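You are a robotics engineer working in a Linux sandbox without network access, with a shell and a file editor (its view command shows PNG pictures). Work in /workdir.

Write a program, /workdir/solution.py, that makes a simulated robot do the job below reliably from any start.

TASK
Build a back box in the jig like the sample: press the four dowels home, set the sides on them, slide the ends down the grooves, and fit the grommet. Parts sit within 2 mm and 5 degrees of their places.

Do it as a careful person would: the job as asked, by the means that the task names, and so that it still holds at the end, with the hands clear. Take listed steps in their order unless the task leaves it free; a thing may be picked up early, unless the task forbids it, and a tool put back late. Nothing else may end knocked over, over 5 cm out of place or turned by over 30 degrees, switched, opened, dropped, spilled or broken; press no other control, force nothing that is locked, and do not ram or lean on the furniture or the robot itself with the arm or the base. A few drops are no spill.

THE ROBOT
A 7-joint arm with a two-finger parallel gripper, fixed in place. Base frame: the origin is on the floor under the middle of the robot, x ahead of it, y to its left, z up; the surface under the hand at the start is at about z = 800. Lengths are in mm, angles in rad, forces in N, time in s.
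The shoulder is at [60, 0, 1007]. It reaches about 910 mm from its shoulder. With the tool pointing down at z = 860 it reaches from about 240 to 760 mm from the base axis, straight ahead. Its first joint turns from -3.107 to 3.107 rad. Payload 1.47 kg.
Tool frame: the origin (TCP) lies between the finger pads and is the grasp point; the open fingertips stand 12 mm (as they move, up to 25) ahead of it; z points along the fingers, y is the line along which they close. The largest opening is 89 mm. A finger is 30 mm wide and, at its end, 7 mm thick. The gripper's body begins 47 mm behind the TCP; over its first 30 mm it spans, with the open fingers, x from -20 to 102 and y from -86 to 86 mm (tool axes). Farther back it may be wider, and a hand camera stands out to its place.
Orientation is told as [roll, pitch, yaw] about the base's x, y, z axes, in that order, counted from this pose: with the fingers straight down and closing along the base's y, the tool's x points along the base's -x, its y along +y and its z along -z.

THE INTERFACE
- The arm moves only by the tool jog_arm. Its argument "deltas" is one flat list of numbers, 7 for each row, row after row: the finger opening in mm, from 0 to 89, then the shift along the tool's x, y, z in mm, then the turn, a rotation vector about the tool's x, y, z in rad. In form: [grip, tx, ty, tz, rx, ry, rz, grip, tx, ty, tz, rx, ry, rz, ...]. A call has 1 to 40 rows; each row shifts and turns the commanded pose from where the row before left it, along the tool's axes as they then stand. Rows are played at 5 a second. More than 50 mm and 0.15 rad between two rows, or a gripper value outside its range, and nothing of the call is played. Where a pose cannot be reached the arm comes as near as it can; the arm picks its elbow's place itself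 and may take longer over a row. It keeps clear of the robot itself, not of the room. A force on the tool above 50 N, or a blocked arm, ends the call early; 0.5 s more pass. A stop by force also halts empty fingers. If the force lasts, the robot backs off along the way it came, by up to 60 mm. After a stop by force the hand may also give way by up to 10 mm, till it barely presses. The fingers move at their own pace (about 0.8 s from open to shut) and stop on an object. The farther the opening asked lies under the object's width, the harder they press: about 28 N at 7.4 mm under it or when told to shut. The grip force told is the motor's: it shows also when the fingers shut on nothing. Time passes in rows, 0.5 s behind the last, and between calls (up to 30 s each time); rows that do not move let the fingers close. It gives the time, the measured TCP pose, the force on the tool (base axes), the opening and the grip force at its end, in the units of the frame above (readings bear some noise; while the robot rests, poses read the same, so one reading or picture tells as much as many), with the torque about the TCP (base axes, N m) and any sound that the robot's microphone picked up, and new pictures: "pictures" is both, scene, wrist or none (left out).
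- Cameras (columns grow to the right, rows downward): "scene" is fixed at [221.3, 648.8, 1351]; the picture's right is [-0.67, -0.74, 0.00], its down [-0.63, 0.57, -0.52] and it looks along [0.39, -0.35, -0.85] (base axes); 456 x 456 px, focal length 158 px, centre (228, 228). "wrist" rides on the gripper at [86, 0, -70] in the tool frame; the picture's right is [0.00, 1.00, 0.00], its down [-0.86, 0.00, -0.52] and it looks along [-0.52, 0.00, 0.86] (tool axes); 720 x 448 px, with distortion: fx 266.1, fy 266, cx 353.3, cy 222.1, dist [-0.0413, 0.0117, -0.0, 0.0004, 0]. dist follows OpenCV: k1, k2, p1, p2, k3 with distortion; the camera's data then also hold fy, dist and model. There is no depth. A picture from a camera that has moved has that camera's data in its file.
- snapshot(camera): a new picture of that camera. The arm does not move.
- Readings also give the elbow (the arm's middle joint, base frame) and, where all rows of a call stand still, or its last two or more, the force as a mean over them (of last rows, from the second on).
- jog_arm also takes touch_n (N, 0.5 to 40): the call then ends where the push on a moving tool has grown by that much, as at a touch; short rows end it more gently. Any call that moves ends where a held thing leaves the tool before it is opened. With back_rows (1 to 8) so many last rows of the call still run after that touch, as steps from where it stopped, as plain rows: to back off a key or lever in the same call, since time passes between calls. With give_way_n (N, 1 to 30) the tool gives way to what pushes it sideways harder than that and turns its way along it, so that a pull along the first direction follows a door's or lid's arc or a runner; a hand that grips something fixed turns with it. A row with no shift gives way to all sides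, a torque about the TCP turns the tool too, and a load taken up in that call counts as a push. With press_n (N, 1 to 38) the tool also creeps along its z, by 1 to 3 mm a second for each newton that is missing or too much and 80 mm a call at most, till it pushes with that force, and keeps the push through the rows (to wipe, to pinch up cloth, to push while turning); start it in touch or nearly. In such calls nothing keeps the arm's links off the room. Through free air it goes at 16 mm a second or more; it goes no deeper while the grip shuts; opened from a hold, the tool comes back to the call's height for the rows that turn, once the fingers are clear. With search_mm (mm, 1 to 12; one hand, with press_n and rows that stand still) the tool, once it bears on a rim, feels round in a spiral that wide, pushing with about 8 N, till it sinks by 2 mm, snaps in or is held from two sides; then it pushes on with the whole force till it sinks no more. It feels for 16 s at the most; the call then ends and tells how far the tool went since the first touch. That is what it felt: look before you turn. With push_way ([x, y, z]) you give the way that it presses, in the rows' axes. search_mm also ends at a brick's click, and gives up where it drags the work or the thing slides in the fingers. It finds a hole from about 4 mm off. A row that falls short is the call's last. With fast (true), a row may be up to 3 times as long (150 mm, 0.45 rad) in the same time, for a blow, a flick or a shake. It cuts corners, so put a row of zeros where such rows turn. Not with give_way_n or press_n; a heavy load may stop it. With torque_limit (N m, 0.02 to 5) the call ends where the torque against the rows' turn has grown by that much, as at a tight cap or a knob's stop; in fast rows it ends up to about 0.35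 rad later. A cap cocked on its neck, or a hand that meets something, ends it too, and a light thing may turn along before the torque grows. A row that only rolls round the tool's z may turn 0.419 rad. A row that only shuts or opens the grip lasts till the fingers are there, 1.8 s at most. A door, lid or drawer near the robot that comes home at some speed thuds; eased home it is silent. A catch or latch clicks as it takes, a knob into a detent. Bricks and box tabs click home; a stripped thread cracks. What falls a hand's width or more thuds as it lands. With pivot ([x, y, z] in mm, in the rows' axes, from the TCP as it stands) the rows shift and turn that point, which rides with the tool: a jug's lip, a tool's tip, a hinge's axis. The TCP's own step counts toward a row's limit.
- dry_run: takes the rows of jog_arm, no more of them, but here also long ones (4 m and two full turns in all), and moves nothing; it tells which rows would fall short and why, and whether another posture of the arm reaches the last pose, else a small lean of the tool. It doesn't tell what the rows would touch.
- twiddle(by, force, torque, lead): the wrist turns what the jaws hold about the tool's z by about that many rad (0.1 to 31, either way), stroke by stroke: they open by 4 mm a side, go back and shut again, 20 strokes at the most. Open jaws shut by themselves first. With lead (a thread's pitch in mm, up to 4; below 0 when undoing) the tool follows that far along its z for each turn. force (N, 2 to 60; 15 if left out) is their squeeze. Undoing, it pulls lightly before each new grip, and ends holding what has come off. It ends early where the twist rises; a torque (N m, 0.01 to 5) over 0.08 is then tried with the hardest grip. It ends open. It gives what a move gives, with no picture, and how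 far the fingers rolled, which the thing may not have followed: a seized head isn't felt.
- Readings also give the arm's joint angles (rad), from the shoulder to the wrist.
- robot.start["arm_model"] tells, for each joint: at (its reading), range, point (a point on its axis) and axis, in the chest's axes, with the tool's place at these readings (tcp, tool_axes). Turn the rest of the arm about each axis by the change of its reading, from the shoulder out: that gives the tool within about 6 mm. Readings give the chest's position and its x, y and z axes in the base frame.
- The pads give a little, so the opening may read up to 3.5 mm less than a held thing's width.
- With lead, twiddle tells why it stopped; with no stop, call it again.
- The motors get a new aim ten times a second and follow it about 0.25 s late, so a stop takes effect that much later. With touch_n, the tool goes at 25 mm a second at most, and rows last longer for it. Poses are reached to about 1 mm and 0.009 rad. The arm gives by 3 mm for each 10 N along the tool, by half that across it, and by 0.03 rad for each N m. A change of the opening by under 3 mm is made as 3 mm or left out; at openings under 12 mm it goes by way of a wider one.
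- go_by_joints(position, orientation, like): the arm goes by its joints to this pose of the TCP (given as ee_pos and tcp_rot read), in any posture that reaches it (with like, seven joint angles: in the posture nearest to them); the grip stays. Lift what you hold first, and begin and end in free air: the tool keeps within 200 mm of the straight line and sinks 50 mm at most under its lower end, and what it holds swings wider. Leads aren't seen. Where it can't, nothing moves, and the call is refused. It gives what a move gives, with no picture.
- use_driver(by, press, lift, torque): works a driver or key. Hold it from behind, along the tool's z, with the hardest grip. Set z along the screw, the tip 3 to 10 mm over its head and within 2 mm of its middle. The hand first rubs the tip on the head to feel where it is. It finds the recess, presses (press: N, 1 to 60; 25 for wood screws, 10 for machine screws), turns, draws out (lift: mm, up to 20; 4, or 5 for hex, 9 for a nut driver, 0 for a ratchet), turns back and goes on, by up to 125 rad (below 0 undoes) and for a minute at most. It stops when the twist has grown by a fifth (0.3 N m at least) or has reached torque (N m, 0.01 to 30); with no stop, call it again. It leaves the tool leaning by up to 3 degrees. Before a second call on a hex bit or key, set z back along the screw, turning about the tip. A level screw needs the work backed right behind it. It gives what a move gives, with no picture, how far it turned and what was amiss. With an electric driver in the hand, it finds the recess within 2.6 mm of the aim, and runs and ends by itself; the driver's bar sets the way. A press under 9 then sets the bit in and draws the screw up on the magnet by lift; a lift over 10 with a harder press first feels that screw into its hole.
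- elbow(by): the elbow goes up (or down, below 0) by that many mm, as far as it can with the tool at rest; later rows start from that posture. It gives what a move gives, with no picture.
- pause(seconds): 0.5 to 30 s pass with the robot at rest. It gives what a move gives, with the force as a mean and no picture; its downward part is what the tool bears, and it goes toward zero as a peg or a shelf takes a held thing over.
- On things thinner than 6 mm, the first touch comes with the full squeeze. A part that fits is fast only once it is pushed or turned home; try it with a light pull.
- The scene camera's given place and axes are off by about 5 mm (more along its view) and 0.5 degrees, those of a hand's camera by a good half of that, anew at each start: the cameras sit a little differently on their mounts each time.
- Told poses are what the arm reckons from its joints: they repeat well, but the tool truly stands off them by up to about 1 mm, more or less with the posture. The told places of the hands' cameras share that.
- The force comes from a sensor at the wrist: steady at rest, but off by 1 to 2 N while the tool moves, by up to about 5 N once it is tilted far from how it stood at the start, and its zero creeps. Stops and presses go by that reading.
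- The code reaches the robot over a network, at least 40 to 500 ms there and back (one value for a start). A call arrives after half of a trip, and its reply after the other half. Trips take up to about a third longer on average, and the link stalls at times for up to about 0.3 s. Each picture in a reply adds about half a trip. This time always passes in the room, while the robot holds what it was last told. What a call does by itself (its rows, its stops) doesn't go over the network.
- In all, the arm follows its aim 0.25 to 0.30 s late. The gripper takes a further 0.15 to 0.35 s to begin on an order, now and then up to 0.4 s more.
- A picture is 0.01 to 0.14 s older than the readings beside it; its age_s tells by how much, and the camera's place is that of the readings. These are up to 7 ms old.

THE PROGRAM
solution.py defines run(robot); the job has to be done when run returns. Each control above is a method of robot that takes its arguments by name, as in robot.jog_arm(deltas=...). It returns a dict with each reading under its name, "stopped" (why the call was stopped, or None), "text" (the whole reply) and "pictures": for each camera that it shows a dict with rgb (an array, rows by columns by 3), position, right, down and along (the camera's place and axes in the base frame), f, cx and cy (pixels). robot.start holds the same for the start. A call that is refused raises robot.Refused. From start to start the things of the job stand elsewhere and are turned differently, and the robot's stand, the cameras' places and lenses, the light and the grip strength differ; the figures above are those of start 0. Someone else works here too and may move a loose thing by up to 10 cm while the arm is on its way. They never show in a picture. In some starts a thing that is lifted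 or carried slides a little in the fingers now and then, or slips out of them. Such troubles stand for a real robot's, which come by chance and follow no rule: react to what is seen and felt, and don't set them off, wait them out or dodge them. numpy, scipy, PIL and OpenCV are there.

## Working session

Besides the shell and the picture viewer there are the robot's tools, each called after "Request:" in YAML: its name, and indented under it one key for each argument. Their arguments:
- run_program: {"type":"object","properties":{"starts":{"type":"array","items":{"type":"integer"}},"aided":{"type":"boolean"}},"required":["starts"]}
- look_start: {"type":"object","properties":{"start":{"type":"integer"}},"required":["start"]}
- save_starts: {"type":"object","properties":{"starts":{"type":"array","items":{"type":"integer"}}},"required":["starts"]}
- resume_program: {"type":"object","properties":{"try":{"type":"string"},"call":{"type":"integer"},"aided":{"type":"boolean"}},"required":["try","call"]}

Start 0 reads:
time_s: 0.0
ee_pos: [357.3, 294.7, 1093.4]
tcp_rot: [0.002, -0.002, 0.002]
contact_force: [0.0, 0.0, 0.0]
torque: [0.0, 0.0, 0.0]
width: 88.9
gripper_force: 0.0
joint angles: [0.735, -0.202, 0.04, 1.894, 0.009, 1.447, -2.368]
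elbow: [53.2, -2.8, 1305.1]
chest position: [0.2, 0.1, 1006.9]
chest axes: [[1.0, 0.0003, 0.0], [-0.0003, 1.0, 0.0], [0.0, 0.0, 1.0]]
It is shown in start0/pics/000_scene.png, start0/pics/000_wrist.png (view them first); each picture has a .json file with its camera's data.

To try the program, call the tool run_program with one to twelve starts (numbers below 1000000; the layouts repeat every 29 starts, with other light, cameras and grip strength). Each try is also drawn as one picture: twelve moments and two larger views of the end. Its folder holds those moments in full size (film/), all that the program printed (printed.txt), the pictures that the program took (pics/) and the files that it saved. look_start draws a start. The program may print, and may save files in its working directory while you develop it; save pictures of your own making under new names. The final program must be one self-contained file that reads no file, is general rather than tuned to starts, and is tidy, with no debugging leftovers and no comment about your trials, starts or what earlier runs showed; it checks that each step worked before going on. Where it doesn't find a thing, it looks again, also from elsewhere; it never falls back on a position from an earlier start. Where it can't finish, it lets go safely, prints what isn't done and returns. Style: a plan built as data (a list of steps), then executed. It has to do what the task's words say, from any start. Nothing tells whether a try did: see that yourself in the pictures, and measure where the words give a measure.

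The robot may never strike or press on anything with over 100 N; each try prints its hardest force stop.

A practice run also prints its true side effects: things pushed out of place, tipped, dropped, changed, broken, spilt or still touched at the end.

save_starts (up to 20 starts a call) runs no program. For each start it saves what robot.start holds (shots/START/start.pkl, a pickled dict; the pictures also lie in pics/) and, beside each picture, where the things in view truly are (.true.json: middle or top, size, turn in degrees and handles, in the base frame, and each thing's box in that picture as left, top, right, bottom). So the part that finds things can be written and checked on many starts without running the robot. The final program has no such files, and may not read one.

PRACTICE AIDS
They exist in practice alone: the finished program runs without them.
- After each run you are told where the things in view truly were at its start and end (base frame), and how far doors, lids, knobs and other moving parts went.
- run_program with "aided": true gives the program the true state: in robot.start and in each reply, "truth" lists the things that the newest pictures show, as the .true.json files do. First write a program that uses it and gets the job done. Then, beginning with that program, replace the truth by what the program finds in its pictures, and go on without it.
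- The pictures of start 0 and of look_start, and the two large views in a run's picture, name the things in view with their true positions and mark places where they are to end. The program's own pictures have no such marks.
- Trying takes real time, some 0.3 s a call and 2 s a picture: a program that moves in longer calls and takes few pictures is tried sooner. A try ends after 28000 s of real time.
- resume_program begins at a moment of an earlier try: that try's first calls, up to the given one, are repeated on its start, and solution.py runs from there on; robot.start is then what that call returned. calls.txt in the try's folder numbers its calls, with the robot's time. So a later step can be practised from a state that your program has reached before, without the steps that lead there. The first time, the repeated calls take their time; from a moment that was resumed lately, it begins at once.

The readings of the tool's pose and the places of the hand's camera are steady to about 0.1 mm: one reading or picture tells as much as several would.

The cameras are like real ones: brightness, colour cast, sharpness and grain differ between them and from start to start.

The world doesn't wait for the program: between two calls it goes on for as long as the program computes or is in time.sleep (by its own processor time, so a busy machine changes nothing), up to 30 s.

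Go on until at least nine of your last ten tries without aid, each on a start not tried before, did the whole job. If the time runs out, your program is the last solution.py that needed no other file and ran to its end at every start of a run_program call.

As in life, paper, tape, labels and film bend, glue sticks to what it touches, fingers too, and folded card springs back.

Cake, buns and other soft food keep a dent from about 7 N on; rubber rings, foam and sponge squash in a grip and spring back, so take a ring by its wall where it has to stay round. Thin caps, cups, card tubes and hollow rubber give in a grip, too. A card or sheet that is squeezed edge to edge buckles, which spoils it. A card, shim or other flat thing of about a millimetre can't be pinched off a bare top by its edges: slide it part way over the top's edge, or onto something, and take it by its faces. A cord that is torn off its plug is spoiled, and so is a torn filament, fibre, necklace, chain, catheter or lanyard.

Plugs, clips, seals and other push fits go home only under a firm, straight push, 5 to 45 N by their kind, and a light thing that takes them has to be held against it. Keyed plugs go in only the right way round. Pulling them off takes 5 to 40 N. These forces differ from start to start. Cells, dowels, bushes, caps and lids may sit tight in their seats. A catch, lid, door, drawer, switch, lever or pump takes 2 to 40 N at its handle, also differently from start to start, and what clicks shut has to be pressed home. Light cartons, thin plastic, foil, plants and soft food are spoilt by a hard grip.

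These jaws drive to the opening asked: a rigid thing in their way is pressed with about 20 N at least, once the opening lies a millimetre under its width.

```bash
cd /workdir; ls -laR . | head -50; cat start0/pics/*.json; nproc; free -g; python3 -c "import cv2, numpy, scipy; print(cv2.__version__, numpy.__version__, scipy.__version__)"
```

```text
.:
total 16
drwxr-xr-x  4 agent agent 4096 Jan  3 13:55 .
drwxr-xr-x 22 root  root  4096 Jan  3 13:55 ..
drwxr-xr-x  2 agent agent 4096 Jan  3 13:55 pics
drwxr-xr-x  3 agent agent 4096 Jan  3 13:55 start0

./pics:
total 8
drwxr-xr-x 2 agent agent 4096 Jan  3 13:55 .
drwxr-xr-x 4 agent agent 4096 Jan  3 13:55 ..

./start0:
total 12
drwxr-xr-x 3 agent agent 4096 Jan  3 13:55 .
drwxr-xr-x 4 agent agent 4096 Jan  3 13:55 ..
drwxr-xr-x 2 agent agent 4096 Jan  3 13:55 pics

./start0/pics:
total 800
drwxr-xr-x 2 agent agent   4096 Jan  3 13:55 .
drwxr-xr-x 3 agent agent   4096 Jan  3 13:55 ..
-rw-r--r-- 1 agent agent    197 Jan  1  1970 000_scene.json
-rw-r--r-- 1 agent agent 343499 Jan  1  1970 000_scene.png
-rw-r--r-- 1 agent agent    269 Jan  1  1970 000_wrist.json
-rw-r--r-- 1 agent agent 456584 Jan  1  1970 000_wrist.png
{"position": [221.3, 648.8, 1351.0], "right": [-0.6734, -0.7393, 0.0], "down": [-0.6303, 0.5741, -0.5226], "along": [0.3863, -0.3519, -0.8526], "f": 158.3, "cx": 228.0, "cy": 228.0, "age_s": 0.034}{"position": [270.5, 295.1, 1164.7], "right": [-0.0014, 1.0, 0.0009], "down": [0.8562, 0.0007, 0.5166], "along": [0.5166, 0.0015, -0.8562], "f": 266.1, "cx": 353.3, "cy": 222.1, "fy": 266.0, "dist": [-0.0413, 0.0117, -0.0, 0.0004, 0], "model": "radial", "age_s": 0.025}2
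               total        used        free      shared  buff/cache   available
Mem:               3           0           3           0           0           3
Swap:              0           0           0
4.12.0 2.3.5 1.16.1
```

View /workdir/start0/pics/000_scene.png

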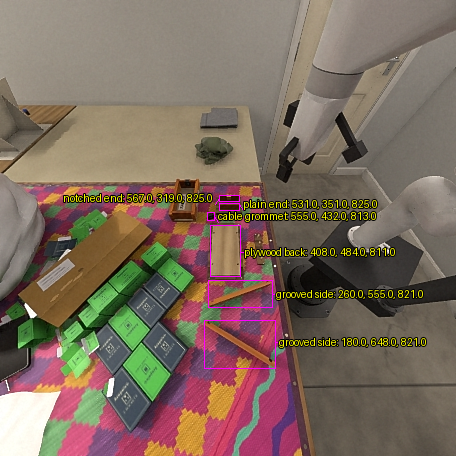

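View /workdir/start0/pics/000_wrist.png

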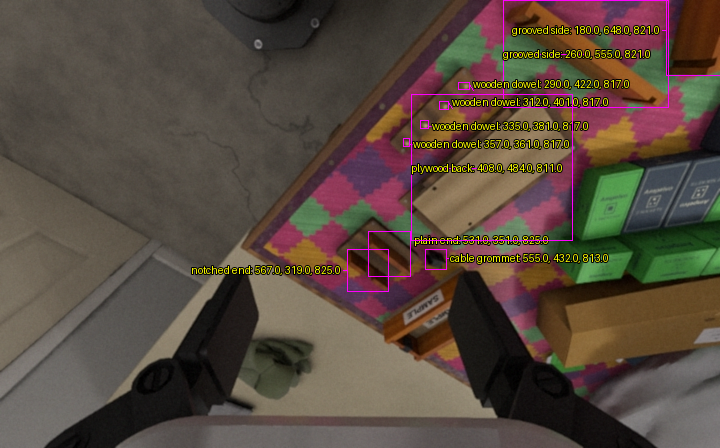

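Request:
save_starts:
  starts: [0,1,2,3,4,5,6,7,8,9,10,11,12,13,14,15,16,17,18,19]

```text
shots/0: start.pkl, pics/000_scene.true.json, pics/000_wrist.true.json
shots/1: start.pkl, pics/000_scene.true.json, pics/000_wrist.true.json
shots/2: start.pkl, pics/000_scene.true.json, pics/000_wrist.true.json
shots/3: start.pkl, pics/000_scene.true.json, pics/000_wrist.true.json
shots/4: start.pkl, pics/000_scene.true.json, pics/000_wrist.true.json
shots/5: start.pkl, pics/000_scene.true.json, pics/000_wrist.true.json
shots/6: start.pkl, pics/000_scene.true.json, pics/000_wrist.true.json
shots/7: start.pkl, pics/000_scene.true.json, pics/000_wrist.true.json
shots/8: start.pkl, pics/000_scene.true.json, pics/000_wrist.true.json
shots/9: start.pkl, pics/000_scene.true.json, pics/000_wrist.true.json
shots/10: start.pkl, pics/000_scene.true.json, pics/000_wrist.true.json
shots/11: start.pkl, pics/000_scene.true.json, pics/000_wrist.true.json
shots/12: start.pkl, pics/000_scene.true.json, pics/000_wrist.true.json
shots/13: start.pkl, pics/000_scene.true.json, pics/000_wrist.true.json
shots/14: start.pkl, pics/000_scene.true.json, pics/000_wrist.true.json
shots/15: start.pkl, pics/000_scene.true.json, pics/000_wrist.true.json
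shots/16: start.pkl, pics/000_scene.true.json, pics/000_wrist.true.json
shots/17: start.pkl, pics/000_scene.true.json, pics/000_wrist.true.json
shots/18: start.pkl, pics/000_scene.true.json, pics/000_wrist.true.json
shots/19: start.pkl, pics/000_scene.true.json, pics/000_wrist.true.json
```

Request:
look_start:
  start: 1

```text
time_s: 0.0
ee_pos: [415.1, 335.7, 1072.9]
tcp_rot: [0.0, 0.0, 0.0]
contact_force: [0.0, 0.0, 0.0]
torque: [0.0, 0.0, 0.0]
width: 88.8
gripper_force: 0.1
joint angles: [0.728, 0.033, 0.031, 1.698, -0.002, 1.41, -2.384]
elbow: [105.0, 43.2, 1298.0]
chest position: [-0.1, 0.1, 1006.9]
chest axes: [[1.0, 0.0, 0.0], [0.0, 1.0, 0.0], [0.0, 0.0, 1.0]]
pictures: runs/002_start1/pics/000_scene.png, runs/002_start1/pics/000_wrist.png
```

```bash
cd /workdir; ls -R shots/0 runs; cat shots/0/pics/000_scene.true.json; echo; cat shots/0/pics/000_wrist.true.json; python3 -c "
import pickle
d=pickle.load(open('shots/0/start.pkl','rb'))
for k,v in d.items():
    if k=='pictures':
        for c,p in v.items():
            print(c,{a:(b if a!='rgb' else b.shape) for a,b in p.items()})
    else: print(k,v)
"
```

```text
runs:
002_start1

runs/002_start1:
pics

runs/002_start1/pics:
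000_scene.json
000_scene.png
000_wrist.json
000_wrist.png

shots/0:
pics
start.pkl

shots/0/pics:
000_scene.json
000_scene.png
000_scene.true.json
000_wrist.json
000_wrist.png
000_wrist.true.json
{"time_s": 0.0, "things": [{"name": "grooved side", "centre": [260.0, 555.0, 821.0], "size": [200.0, 12.0, 42.0], "yaw": -114.0, "tilt": 0, "foot_top_z": [800.0, 842.0], "box": [208, 280, 272, 307]}, {"name": "grooved side", "centre": [180.0, 648.0, 821.0], "size": [200.0, 12.0, 42.0], "yaw": -160.0, "tilt": 0, "foot_top_z": [800.0, 842.0], "box": [204, 320, 275, 368]}, {"name": "plain end", "centre": [531.0, 351.0, 825.0], "size": [8.0, 85.0, 42.0], "yaw": -42.0, "tilt": 0, "foot_top_z": [804.0, 846.0], "box": [219, 203, 239, 210]}, {"name": "notched end", "centre": [567.0, 319.0, 825.0], "size": [8.0, 85.0, 42.0], "yaw": -42.0, "tilt": 0, "foot_top_z": [804.0, 846.0], "box": [219, 195, 239, 201]}, {"name": "cable grommet", "centre": [555.0, 432.0, 813.0], "size": [15.0, 27.0, 27.0], "yaw": 159.0, "tilt": 0, "foot_top_z": [800.0, 827.0], "box": [207, 212, 214, 220]}, {"name": "wooden dowel", "centre": [290.0, 422.0, 817.0], "size": [6.0, 6.0, 26.0], "yaw": -42.0, "tilt": 0, "foot_top_z": [804.0, 830.0]}, {"name": "wooden dowel", "centre": [312.0, 401.0, 817.0], "size": [6.0, 6.0, 26.0], "yaw": -42.0, "tilt": 0, "foot_top_z": [804.0, 830.0]}, {"name": "wooden dowel", "centre": [335.0, 381.0, 817.0], "size": [6.0, 6.0, 26.0], "yaw": -42.0, "tilt": 0, "foot_top_z": [804.0, 830.0]}, {"name": "wooden dowel", "centre": [357.0, 361.0, 817.0], "size": [6.0, 6.0, 26.0], "yaw": -42.0, "tilt": 0, "foot_top_z": [804.0, 830.0]}, {"name": "plywood back", "centre": [408.0, 484.0, 811.0], "size": [200.0, 100.0, 10.0], "yaw": -42.0, "tilt": 0, "foot_top_z": [806.0, 816.0], "box": [210, 225, 240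, 276]}]}
{"time_s": 0.0, "things": [{"name": "grooved side", "centre": [260.0, 555.0, 821.0], "size": [200.0, 12.0, 42.0], "yaw": -114.0, "tilt": 0, "foot_top_z": [800.0, 842.0], "box": [503, 0, 668, 107]}, {"name": "grooved side", "centre": [180.0, 648.0, 821.0], "size": [200.0, 12.0, 42.0], "yaw": -160.0, "tilt": 0, "foot_top_z": [800.0, 842.0], "box": [666, -12, 728, 75]}, {"name": "plain end", "centre": [531.0, 351.0, 825.0], "size": [8.0, 85.0, 42.0], "yaw": -42.0, "tilt": 0, "foot_top_z": [804.0, 846.0], "box": [368, 231, 410, 276]}, {"name": "notched end", "centre": [567.0, 319.0, 825.0], "size": [8.0, 85.0, 42.0], "yaw": -42.0, "tilt": 0, "foot_top_z": [804.0, 846.0], "box": [347, 249, 388, 291]}, {"name": "cable grommet", "centre": [555.0, 432.0, 813.0], "size": [15.0, 27.0, 27.0], "yaw": 159.0, "tilt": 0, "foot_top_z": [800.0, 827.0], "box": [425, 249, 446, 269]}, {"name": "wooden dowel", "centre": [290.0, 422.0, 817.0], "size": [6.0, 6.0, 26.0], "yaw": -42.0, "tilt": 0, "foot_top_z": [804.0, 830.0], "box": [458, 82, 469, 89]}, {"name": "wooden dowel", "centre": [312.0, 401.0, 817.0], "size": [6.0, 6.0, 26.0], "yaw": -42.0, "tilt": 0, "foot_top_z": [804.0, 830.0], "box": [439, 101, 448, 109]}, {"name": "wooden dowel", "centre": [335.0, 381.0, 817.0], "size": [6.0, 6.0, 26.0], "yaw": -42.0, "tilt": 0, "foot_top_z": [804.0, 830.0], "box": [420, 120, 428, 128]}, {"name": "wooden dowel", "centre": [357.0, 361.0, 817.0], "size": [6.0, 6.0, 26.0], "yaw": -42.0, "tilt": 0, "foot_top_z": [804.0, 830.0], "box": [403, 138, 409, 146]}, {"name": "plywood back", "centre": [408.0, 484.0, 811.0], "size": [200.0, 100.0, 10.0], "yaw": -42.0, "tilt": 0, "foot_top_z": [806.0, 816.0], "box": [411, 94, 572, 240]}]}stopped None
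text time_s: 0.0
ee_pos: [357.3, 294.7, 1093.4]
tcp_rot: [0.002, -0.002, 0.002]
contact_force: [0.0, 0.0, 0.0]
torque: [0.0, 0.0, 0.0]
width: 88.9
gripper_force: 0.0
joint angles: [0.735, -0.202, 0.04, 1.894, 0.009, 1.447, -2.368]
elbow: [53.2, -2.8, 1305.1]
chest position: [0.2, 0.1, 1006.9]
chest axes: [[1.0, 0.0003, 0.0], [-0.0003, 1.0, 0.0], [0.0, 0.0, 1.0]]
time_s 0.0
ee_pos [357.3, 294.7, 1093.4]
tcp_rot [0.002, -0.002, 0.002]
contact_force [0.0, 0.0, 0.0]
torque [0.0, 0.0, 0.0]
width 88.9
gripper_force 0.0
joint angles [0.735, -0.202, 0.04, 1.894, 0.009, 1.447, -2.368]
elbow [53.2, -2.8, 1305.1]
chest position [0.2, 0.1, 1006.9]
chest axes [[1.0, 0.0003, 0.0], [-0.0003, 1.0, 0.0], [0.0, 0.0, 1.0]]
scene {'position': array([ 221.3,  648.8, 1351. ]), 'right': array([-0.6734, -0.7393,  0.    ]), 'down': array([-0.6303,  0.5741, -0.5226]), 'along': array([ 0.3863, -0.3519, -0.8526]), 'f': 158.3, 'cx': 228.0, 'cy': 228.0, 'age_s': 0.034, 'rgb': (456, 456, 3)}
wrist {'position': array([ 270.5,  295.1, 1164.7]), 'right': array([-1.4e-03,  1.0e+00,  9.0e-04]), 'down': array([8.562e-01, 7.000e-04, 5.166e-01]), 'along': array([ 0.5166,  0.0015, -0.8562]), 'f': 266.1, 'cx': 353.3, 'cy': 222.1, 'fy': 266.0, 'dist': array([-0.0413,  0.0117, -0.    ,  0.0004,  0.    ]), 'model': 'radial', 'age_s': 0.025, 'rgb': (448, 720, 3)}
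arm_model {'at': [0.73531, -0.20193, 0.04032, 1.89386, 0.00785, 1.44723, -2.36894], 'range': [[-3.05433, 3.05433], [-2.02458, 2.05949], [-3.05433, 3.05433], [-0.05236, 3.15905], [-3.05433, 3.05433], [-1.65806, 3.10669], [-3.05433, 3.05433]], 'point': [[60.0, 0.0, 0.0], [60.0, 0.0, 0.0], [16.4, -39.4, 287.0], [53.1, -3.4, 297.6], [302.6, 241.2, 333.1], [302.6, 241.2, 333.1], [357.1, 294.4, 236.2]], 'axis': [[0.0, 0.0, 1.0], [-0.6708, 0.7417, 0.0], [-0.1488, -0.1346, 0.9797], [-0.6994, 0.7146, -0.0081], [0.7101, 0.6936, -0.121], [-0.6988, 0.7153, -0.0002], [0.0018, 0.0014, -1.0]], 'slides': [False, False, False, False, False, False, False], 'tcp': [357.4, 294.6, 86.4], 'tool_axes': [[-1.0, -0.001, -0.0018], [-0.001, 1.0, 0.0014], [0.0018, 0.0014, -1.0]]}
```

View /workdir/runs/002_start1/pics/000_scene.png

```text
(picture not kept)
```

View /workdir/runs/002_start1/pics/000_wrist.png

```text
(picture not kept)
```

Request:
save_starts:
  starts: [20,21,22,23,24,25,26,27,28]

```text
shots/20: start.pkl, pics/000_scene.true.json, pics/000_wrist.true.json
shots/21: start.pkl, pics/000_scene.true.json, pics/000_wrist.true.json
shots/22: start.pkl, pics/000_scene.true.json, pics/000_wrist.true.json
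shots/23: start.pkl, pics/000_scene.true.json, pics/000_wrist.true.json
shots/24: start.pkl, pics/000_scene.true.json, pics/000_wrist.true.json
shots/25: start.pkl, pics/000_scene.true.json, pics/000_wrist.true.json
shots/26: start.pkl, pics/000_scene.true.json, pics/000_wrist.true.json
shots/27: start.pkl, pics/000_scene.true.json, pics/000_wrist.true.json
shots/28: start.pkl, pics/000_scene.true.json, pics/000_wrist.true.json
```

```bash
cd /workdir; cat > dump.py <<'E'
import json,pickle,numpy as np
for s in range(29):
    d=pickle.load(open(f'shots/{s}/start.pkl','rb'))
    T={}
    for c in ('scene','wrist'):
        for t in json.load(open(f'shots/{s}/pics/000_{c}.true.json'))['things']:
            T[(t['name'],tuple(t['centre']))]=t
    print('---',s,d['ee_pos'],d['tcp_rot'],d['chest position'],'scene',d['pictures']['scene']['position'],d['pictures']['scene']['f'],d['pictures']['scene']['rgb'].shape,d['pictures']['wrist']['f'],d['pictures']['wrist']['rgb'].shape)
    b=[t for t in T.values() if t['name']=='plywood back'][0]
    a=np.radians(b['yaw']);R=np.array([[np.cos(a),np.sin(a)],[-np.sin(a),np.cos(a)]])
    for t in sorted(T.values(),key=lambda t:t['name']):
        if 'carton' in t['name']: continue
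        l=R@(np.array(t['centre'][:2])-b['centre'][:2])
        print('  ',t['name'],t['centre'],t['size'],t['yaw'],t['tilt'],'| loc',l.round(0),(t['yaw']-b['yaw']+180)%360-180, {k:v for k,v in t.items() if k not in('name','centre','size','yaw','tilt','box','foot_top_z')} or '')
E
python3 dump.py | head -150
```

```text
--- 0 [357.3, 294.7, 1093.4] [0.002, -0.002, 0.002] [0.2, 0.1, 1006.9] scene [ 221.3  648.8 1351. ] 158.3 (456, 456, 3) 266.1 (448, 720, 3)
   cable grommet [555.0, 432.0, 813.0] [15.0, 27.0, 27.0] 159.0 0 | loc [144.  60.] -159.0 
   grooved side [260.0, 555.0, 821.0] [200.0, 12.0, 42.0] -114.0 0 | loc [-157.  -46.] -72.0 
   grooved side [180.0, 648.0, 821.0] [200.0, 12.0, 42.0] -160.0 0 | loc [-279.  -31.] -118.0 
   notched end [567.0, 319.0, 825.0] [8.0, 85.0, 42.0] -42.0 0 | loc [229. -16.] 0.0 
   plain end [531.0, 351.0, 825.0] [8.0, 85.0, 42.0] -42.0 0 | loc [180. -17.] 0.0 
   plywood back [408.0, 484.0, 811.0] [200.0, 100.0, 10.0] -42.0 0 | loc [0. 0.] 0.0 
   wooden dowel [290.0, 422.0, 817.0] [6.0, 6.0, 26.0] -42.0 0 | loc [ -46. -125.] 0.0 
   wooden dowel [312.0, 401.0, 817.0] [6.0, 6.0, 26.0] -42.0 0 | loc [ -16. -126.] 0.0 
   wooden dowel [335.0, 381.0, 817.0] [6.0, 6.0, 26.0] -42.0 0 | loc [  15. -125.] 0.0 
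   wooden dowel [357.0, 361.0, 817.0] [6.0, 6.0, 26.0] -42.0 0 | loc [  44. -126.] 0.0 
--- 1 [415.1, 335.7, 1072.9] [0.0, 0.0, 0.0] [-0.1, 0.1, 1006.9] scene [  51.7  649.6 1510.9] 235.2 (456, 456, 3) 266.1 (448, 720, 3)
   cable grommet [420.0, 339.0, 813.0] [15.0, 27.0, 27.0] -171.0 0 | loc [120. -88.] -133.0 
   grooved side [244.0, 558.0, 821.0] [200.0, 12.0, 42.0] 37.0 0 | loc [-154.  -24.] 75.0 
   grooved side [119.0, 595.0, 821.0] [200.0, 12.0, 42.0] 32.0 0 | loc [-275.  -72.] 70.0 
   notched end [550.0, 328.0, 825.0] [8.0, 85.0, 42.0] -38.0 0 | loc [229. -17.] 0.0 
   plain end [513.0, 358.0, 825.0] [8.0, 85.0, 42.0] -38.0 0 | loc [181. -16.] 0.0 
   plywood back [380.0, 482.0, 811.0] [200.0, 100.0, 10.0] -38.0 0 | loc [0. 0.] 0.0 
   sample box [662.0, 476.0, 826.0] [200.0, 100.0, 52.0] -38.0 0 | loc [226. 169.] 0.0 
   wooden dowel [267.0, 412.0, 817.0] [6.0, 6.0, 26.0] -38.0 0 | loc [ -46. -125.] 0.0 
   wooden dowel [291.0, 393.0, 817.0] [6.0, 6.0, 26.0] -38.0 0 | loc [ -15. -125.] 0.0 
   wooden dowel [314.0, 375.0, 817.0] [6.0, 6.0, 26.0] -38.0 0 | loc [  14. -125.] 0.0 
   wooden dowel [338.0, 356.0, 817.0] [6.0, 6.0, 26.0] -38.0 0 | loc [  44. -125.] 0.0 
--- 2 [406.8, 345.7, 1074.2] [0.0, 0.0, 0.002] [0.1, -0.1, 1006.9] scene [  52.7  499.4 1508.9] 205.3 (456, 456, 3) 266.1 (448, 720, 3)
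   cable grommet [540.0, 320.0, 813.0] [15.0, 27.0, 27.0] 67.0 0 | loc [306. -68.] 106.0 
   grooved side [199.0, 650.0, 821.0] [200.0, 12.0, 42.0] 34.0 0 | loc [-166.  -27.] 73.0 
   grooved side [105.0, 775.0, 821.0] [200.0, 12.0, 42.0] -46.0 0 | loc [-318.   11.] -7.0 
   notched end [513.0, 410.0, 825.0] [8.0, 85.0, 42.0] -39.0 0 | loc [229. -16.] 0.0 
   plain end [476.0, 440.0, 825.0] [8.0, 85.0, 42.0] -39.0 0 | loc [181. -15.] 0.0 
   plywood back [345.0, 566.0, 811.0] [200.0, 100.0, 10.0] -39.0 0 | loc [0. 0.] 0.0 
   sample box [627.0, 556.0, 826.0] [200.0, 100.0, 52.0] -39.0 0 | loc [225. 170.] 0.0 
   wooden dowel [255.0, 478.0, 817.0] [6.0, 6.0, 26.0] -39.0 0 | loc [ -15. -125.] 0.0 
   wooden dowel [278.0, 459.0, 817.0] [6.0, 6.0, 26.0] -39.0 0 | loc [  15. -125.] 0.0 
   wooden dowel [301.0, 441.0, 817.0] [6.0, 6.0, 26.0] -39.0 0 | loc [  44. -125.] 0.0 
--- 3 [360.7, 134.3, 1060.7] [0.0, 0.0, -0.002] [-0.1, -0.0, 1006.9] scene [  52.4  648.9 1351.6] 180.9 (456, 456, 3) 266.1 (448, 720, 3)Traceback (most recent call last):
  File "/workdir/dump.py", line 9, in <module>
    b=[t for t in T.values() if t['name']=='plywood back'][0]
      ~~~~~~~~~~~~~~~~~~~~~~~~~~~~~~~~~~~~~~~~~~~~~~~~~~~~^^^
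IndexError: list index out of range
```

```bash
cd /workdir; cat > dump.py <<'E'
import json,pickle,numpy as np
for s in range(29):
    d=pickle.load(open(f'shots/{s}/start.pkl','rb'))
    T={}
    for c in ('scene','wrist'):
        for t in json.load(open(f'shots/{s}/pics/000_{c}.true.json'))['things']:
            T[(t['name'],tuple(t['centre']))]=t
    print('---',s,d['ee_pos'],'scene',d['pictures']['scene']['position'],d['pictures']['scene']['f'],d['pictures']['scene']['rgb'].shape,d['pictures']['wrist']['f'])
    b=[t for t in T.values() if t['name']=='plywood back']
    b=b[0] if b else dict(yaw=0,centre=[0,0,0])
    a=np.radians(b['yaw']);R=np.array([[np.cos(a),np.sin(a)],[-np.sin(a),np.cos(a)]])
    o=''
    for t in sorted(T.values(),key=lambda t:t['name']):
        if 'carton' in t['name']: continue
        l=R@(np.array(t['centre'][:2])-b['centre'][:2])
        if t['name']=='plywood back': o=f"back {t['centre']} {t['yaw']} "+o
        else: o+=f" {t['name'].split()[-1][:3]}{t['name'][0]}({l[0]:.0f},{l[1]:.0f},{t['centre'][2]:.0f};{(t['yaw']-b['yaw']+180)%360-180:.0f}{'T' if t['tilt'] else ''})"
    print('   ',o)
E
python3 dump.py; cat shots/*/pics/*.true.json | grep -o '"name": "[^"]*", "centre": [^]]*], "size": [^]]*]' | sed 's/"centre": [^]]*],//' | sort | uniq -c
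```

```text
--- 0 [357.3, 294.7, 1093.4] scene [ 221.3  648.8 1351. ] 158.3 (456, 456, 3) 266.1
    back [408.0, 484.0, 811.0] -42.0  groc(144,60,813;-159) sidg(-157,-46,821;-72) sidg(-279,-31,821;-118) endn(229,-16,825;0) endp(180,-17,825;0) doww(-46,-125,817;0) doww(-16,-126,817;0) doww(15,-125,817;0) doww(44,-126,817;0)
--- 1 [415.1, 335.7, 1072.9] scene [  51.7  649.6 1510.9] 235.2 (456, 456, 3) 266.1
    back [380.0, 482.0, 811.0] -38.0  groc(120,-88,813;-133) sidg(-154,-24,821;75) sidg(-275,-72,821;70) endn(229,-17,825;0) endp(181,-16,825;0) boxs(226,169,826;0) doww(-46,-125,817;0) doww(-15,-125,817;0) doww(14,-125,817;0) doww(44,-125,817;0)
--- 2 [406.8, 345.7, 1074.2] scene [  52.7  499.4 1508.9] 205.3 (456, 456, 3) 266.1
    back [345.0, 566.0, 811.0] -39.0  groc(306,-68,813;106) sidg(-166,-27,821;73) sidg(-318,11,821;-7) endn(229,-16,825;0) endp(181,-15,825;0) boxs(225,170,826;0) doww(-15,-125,817;0) doww(15,-125,817;0) doww(44,-125,817;0)
--- 3 [360.7, 134.3, 1060.7] scene [  52.4  648.9 1351.6] 180.9 (456, 456, 3) 266.1
     groc(698,212,813;116) sidg(365,461,821;-47) sidg(410,677,821;161) endn(699,306,825;-49) endp(668,343,825;-49) doww(437,443,817;-49) doww(457,420,817;-49) doww(476,397,817;-49) doww(496,374,817;-49)
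--- 4 [195.3, 492.1, 1109.3] scene [ 399.2  649.5 1510.6] 184.4 (456, 456, 3) 266.1
    back [470.0, 499.0, 811.0] -41.0  groc(106,-112,813;68) sidg(-304,-105,821;147) sidg(-310,7,821;165) endn(230,-16,825;0) endp(181,-16,825;0) doww(-45,-125,817;0) doww(-14,-125,817;0) doww(15,-125,817;0) doww(45,-125,817;0)
--- 5 [390.9, 19.7, 1120.7] scene [  51.7  498.9 1511.1] 233.4 (456, 456, 3) 266.1
     groc(469,388,813;102) sidg(320,407,821;-50) sidg(305,632,821;56) endn(590,362,825;-46) endp(557,396,825;-46) doww(321,484,817;-46) doww(342,463,817;-46) doww(363,441,817;-46) doww(383,419,817;-46)
--- 6 [412.8, 186.5, 1145.9] scene [  52.4  499.6 1511.5] 169.8 (456, 456, 3) 266.1
     groc(585,592,813;179) sidg(342,620,821;43) sidg(324,657,821;-139) endn(627,388,825;-48) endp(595,423,825;-48) doww(362,517,817;-48) doww(382,494,817;-48) doww(402,472,817;-48) doww(422,450,817;-48)
--- 7 [7.9, 389.0, 1098.6] scene [ 219.8  649.1 1510.6] 205.1 (456, 456, 3) 266.1
     groc(525,211,813;-65) sidg(336,632,821;13) sidg(196,732,821;92) endn(583,318,825;-52) endp(553,356,825;-52) doww(327,466,817;-52) doww(345,442,817;-52) doww(364,418,817;-52) doww(382,395,817;-52)
--- 8 [468.6, 256.0, 1094.4] scene [ 220.4 -497.8 1511.2] 196.6 (456, 456, 3) 266.1
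    back [537.0, 459.0, 811.0] -45.0  groc(83,98,813;95) sidg(-297,-52,821;-73) sidg(-188,-59,821;-101) endn(229,-13,825;0) endp(181,-14,825;0) doww(-45,-125,817;0) doww(-14,-124,817;0) doww(16,-124,817;0) doww(45,-124,817;0)
--- 9 [216.8, 405.2, 1076.7] scene [ 399.2  499.4 1350.6] 170.0 (456, 456, 3) 266.1
    back [251.0, 498.0, 811.0] -47.0  groc(29,155,813;-20) sidg(-140,-28,821;98) sidg(-356,-40,821;127) endn(228,-15,825;0) endp(181,-14,825;0) boxs(225,171,826;0) doww(-45,-125,817;0) doww(-15,-124,817;0) doww(15,-125,817;0) doww(45,-125,817;0)
--- 10 [393.3, 298.1, 1151.0] scene [  51.4  499.8 1510.8] 195.7 (456, 456, 3) 266.1
    back [358.0, 510.0, 811.0] -38.0  groc(203,-114,813;100) sidg(-212,-46,821;107) sidg(-318,-11,821;67) endn(228,-16,825;0) endp(181,-16,825;0) doww(-45,-126,817;0) doww(-15,-125,817;0) doww(14,-126,817;0) doww(44,-125,817;0)
--- 11 [368.8, -4.1, 1105.7] scene [  51.7  499.3 1511. ] 169.9 (456, 456, 3) 266.1
     groc(679,208,813;158) sidg(323,554,821;58) sidg(197,651,821;83) endn(633,276,825;-44) endp(598,310,825;-44) doww(359,386,817;-44) doww(380,365,817;-44) doww(402,345,817;-44) doww(424,324,817;-44)
--- 12 [394.7, 89.2, 1065.5] scene [  51.5  499.2 1510.9] 207.2 (456, 456, 3) 266.1
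     groc(392,349,813;-125) sidg(257,588,821;55) sidg(144,714,821;41) endn(569,368,825;-40) endp(532,399,825;-40) doww(289,461,817;-40) doww(312,441,817;-40) doww(335,422,817;-40) doww(357,403,817;-40)
--- 13 [227.8, 398.6, 1055.6] scene [  51.9  649.2 1351.1] 227.7 (456, 456, 3) 266.1
    back [414.0, 507.0, 811.0] -39.0  groc(115,-122,813;-19) sidg(-194,-56,821;85) sidg(-285,-47,821;-93) endn(229,-14,825;0) endp(181,-14,825;0) doww(-44,-125,817;0) doww(-15,-125,817;0) doww(16,-125,817;0) doww(46,-125,817;0)
--- 14 [405.2, 223.0, 1046.0] scene [  51.3  648.7 1351. ] 156.2 (456, 456, 3) 266.1
    back [420.0, 531.0, 811.0] -47.0  groc(301,42,813;168) sidg(-150,-23,821;-90) sidg(-293,-24,821;14) endn(230,-16,825;0) endp(181,-16,825;0) doww(-45,-125,817;0) doww(-15,-124,817;0) doww(15,-125,817;0) doww(45,-125,817;0)
--- 15 [378.3, 377.3, 1077.1] scene [ 220.8 -646.7 1512.9] 227.4 (456, 456, 3) 266.1
    back [415.0, 513.0, 811.0] -45.0  groc(289,28,813;-177) sidg(-321,38,821;-166) sidg(-226,-99,821;-147) endn(228,-16,825;0) endp(180,-16,825;0) boxs(226,168,826;0) doww(-47,-124,817;0) doww(-16,-125,817;0) doww(13,-125,817;0) doww(43,-125,817;0)
--- 16 [389.9, 73.2, 1076.0] scene [ 221.1  498.5 1351. ] 158.0 (456, 456, 3) 266.1
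     groc(697,168,813;129) sidg(450,544,821;-136) sidg(317,666,821;44) endn(717,257,825;-49) endp(685,293,825;-49) doww(453,390,817;-49) doww(473,368,817;-49) doww(493,345,817;-49) doww(513,323,817;-49)
--- 17 [19.4, 416.7, 1096.3] scene [ 219.6  649.3 1509. ] 177.1 (456, 456, 3) 266.1
     groc(446,348,813;169) sidg(303,695,821;42) sidg(201,673,821;37) endn(600,391,825;-41) endp(564,423,825;-41) doww(322,490,817;-41) doww(344,470,817;-41) doww(367,450,817;-41) doww(389,430,817;-41)
--- 18 [239.5, 380.2, 1112.3] scene [ 399.3  498.5 1350.9] 152.8 (456, 456, 3) 266.1
    back [526.0, 372.0, 811.0] -52.0  groc(130,-94,813;-94) sidg(-148,-59,821;99) sidg(-330,-18,821;-156) endn(229,-14,825;0) endp(181,-14,825;0) doww(-44,-126,817;0) doww(-14,-126,817;0) doww(16,-126,817;0) doww(46,-125,817;0)
--- 19 [101.2, 437.5, 1096.5] scene [ 219.9  648.2 1350.9] 187.8 (456, 456, 3) 266.1
    back [430.0, 550.0, 811.0] -47.0  groc(322,-108,813;-61) sidg(-158,-25,821;89) sidg(-234,-27,821;-82) endn(230,-15,825;0) endp(182,-15,825;0) doww(-44,-125,817;0) doww(-14,-125,817;0) doww(16,-125,817;0) doww(46,-125,817;0)
--- 20 [175.0, 457.5, 1133.7] scene [ 399.2  648.1 1351. ] 177.5 (456, 456, 3) 266.1
    back [410.0, 440.0, 811.0] -48.0  groc(145,88,813;118) sidg(-259,-21,821;153) sidg(-29,-83,821;176) endn(230,-17,825;0) endp(181,-17,825;0) doww(-45,-125,817;0) doww(-15,-125,817;0) doww(14,-125,817;0) doww(45,-125,817;0)
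--- 21 [-3.3, 452.2, 1092.7] scene [ 219.8 -646.4 1353.8] 215.7 (456, 456, 3) 266.1
     groc(617,332,813;70) sidg(218,685,821;-155) sidg(325,555,821;141) endn(582,415,825;-43) endp(547,448,825;-43) doww(306,522,817;-43) doww(328,501,817;-43) doww(350,481,817;-43) doww(372,460,817;-43)
--- 22 [421.4, 248.1, 1055.6] scene [ 221.5  649.4 1510.8] 202.2 (456, 456, 3) 266.1
    back [505.0, 536.0, 811.0] -49.0  groc(302,-81,813;-124) sidg(-178,-76,821;73) sidg(-275,-42,821;72) endn(229,-15,825;0) endp(180,-15,825;0) doww(-46,-124,817;0) doww(-15,-124,817;0) doww(15,-124,817;0) doww(44,-125,817;0)
--- 23 [29.8, 384.4, 1085.6] scene [ 398.   648.6 1351.4] 187.2 (456, 456, 3) 266.1
    back [245.0, 511.0, 811.0] -45.0  groc(241,80,813;-8) sidg(-163,-17,821;-95) sidg(-346,-13,821;1) endn(230,-15,825;0) endp(182,-15,825;0) doww(-45,-125,817;0) doww(-14,-124,817;0) doww(16,-125,817;0) doww(46,-125,817;0)
--- 24 [342.6, 146.3, 1061.4] scene [ 400.5  498.6 1510.8] 181.7 (456, 456, 3) 266.1
    back [536.0, 102.0, 811.0] -43.0  groc(114,94,813;96) sidg(-171,-24,821;104) sidg(-340,14,821;-2) endn(229,-15,825;0) endp(181,-16,825;0) doww(-44,-126,817;0) doww(-14,-125,817;0) doww(15,-126,817;0) doww(45,-126,817;0)
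--- 25 [388.2, 252.4, 1051.8] scene [  51.9  499.4 1351.1] 174.7 (456, 456, 3) 266.1
    back [373.0, 473.0, 811.0] -47.0  groc(159,-147,813;85) sidg(-224,-84,821;-92) sidg(-164,-70,821;98) endn(229,-15,825;0) endp(181,-16,825;0) boxs(226,169,826;0) doww(-45,-125,817;0) doww(-15,-125,817;0) doww(14,-125,817;0) doww(45,-125,817;0)
--- 26 [401.8, 248.9, 1147.7] scene [ 220.6  647.7 1351.3] 158.1 (456, 456, 3) 266.1
    back [495.0, 470.0, 811.0] -49.0  groc(69,-77,813;-111) sidg(-198,15,821;87) sidg(-310,-41,821;97) endn(229,-15,825;0) endp(182,-15,825;0) doww(-45,-125,817;0) doww(-15,-125,817;0) doww(16,-125,817;0) doww(45,-125,817;0)
--- 27 [390.7, -35.1, 1075.4] scene [ 221.   498.7 1510.8] 182.5 (456, 456, 3) 266.1
     groc(713,447,813;174) sidg(433,551,821;52) sidg(304,613,821;-175) endn(700,250,825;-48) endp(668,285,825;-48) doww(436,381,817;-48) doww(456,359,817;-48) doww(476,336,817;-48) doww(496,314,817;-48)
--- 28 [244.3, 360.6, 1086.8] scene [ 399.8  648.6 1350.7] 152.8 (456, 456, 3) 266.1
    back [478.0, 488.0, 811.0] -50.0  groc(70,150,813;-77) sidg(-52,-96,821;-177) sidg(-239,-55,821;-124) endn(229,-13,825;0) endp(181,-13,825;0) doww(-44,-125,817;0) doww(-15,-125,817;0) doww(16,-124,817;0) doww(46,-124,817;0)
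     58 "name": "cable grommet",  "size": [15.0, 27.0, 27.0]
     12 "name": "four-switch carton",  "size": [57.0, 110.0, 30.0]
    116 "name": "grooved side",  "size": [200.0, 12.0, 42.0]
     58 "name": "notched end",  "size": [8.0, 85.0, 42.0]
     58 "name": "plain end",  "size": [8.0, 85.0, 42.0]
     38 "name": "plywood back",  "size": [200.0, 100.0, 10.0]
     10 "name": "sample box",  "size": [200.0, 100.0, 52.0]
      8 "name": "three-socket carton",  "size": [70.0, 53.0, 58.0]
      8 "name": "two-socket carton",  "size": [57.0, 110.0, 30.0]
    230 "name": "wooden dowel",  "size": [6.0, 6.0, 26.0]
```

```bash
cd /workdir; cat > mont.py <<'E'
import sys,cv2,numpy as np
def mont(ims,cols):
    h=max(i.shape[0] for i in ims);w=max(i.shape[1] for i in ims)
    rows=(len(ims)+cols-1)//cols
    o=np.zeros((rows*h,cols*w,3),np.uint8)
    for k,i in enumerate(ims):
        if i.ndim==2: i=cv2.cvtColor(i,cv2.COLOR_GRAY2BGR)
        o[k//cols*h:k//cols*h+i.shape[0],k%cols*w:k%cols*w+i.shape[1]]=i
    return o
if __name__=='__main__':
    out=sys.argv[1];cols=int(sys.argv[2])
    ims=[]
    for f in sys.argv[3:]:
        i=cv2.imread(f);cv2.putText(i,f[-40:],(3,14),0,0.45,(0,255,255),1);ims.append(i)
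    cv2.imwrite(out,mont(ims,cols))
E
mkdir -p v; python3 mont.py v/a.png 4 $(for i in 2 3 4 5 6 7 8 9 15 20 21 24; do echo shots/$i/pics/000_scene.png; done);  python3 mont.py v/b.png 3 $(for i in 2 3 4 5 6 7 8 9 15 20 21 24; do echo shots/$i/pics/000_wrist.png; done)
```

```text
(no output)
```

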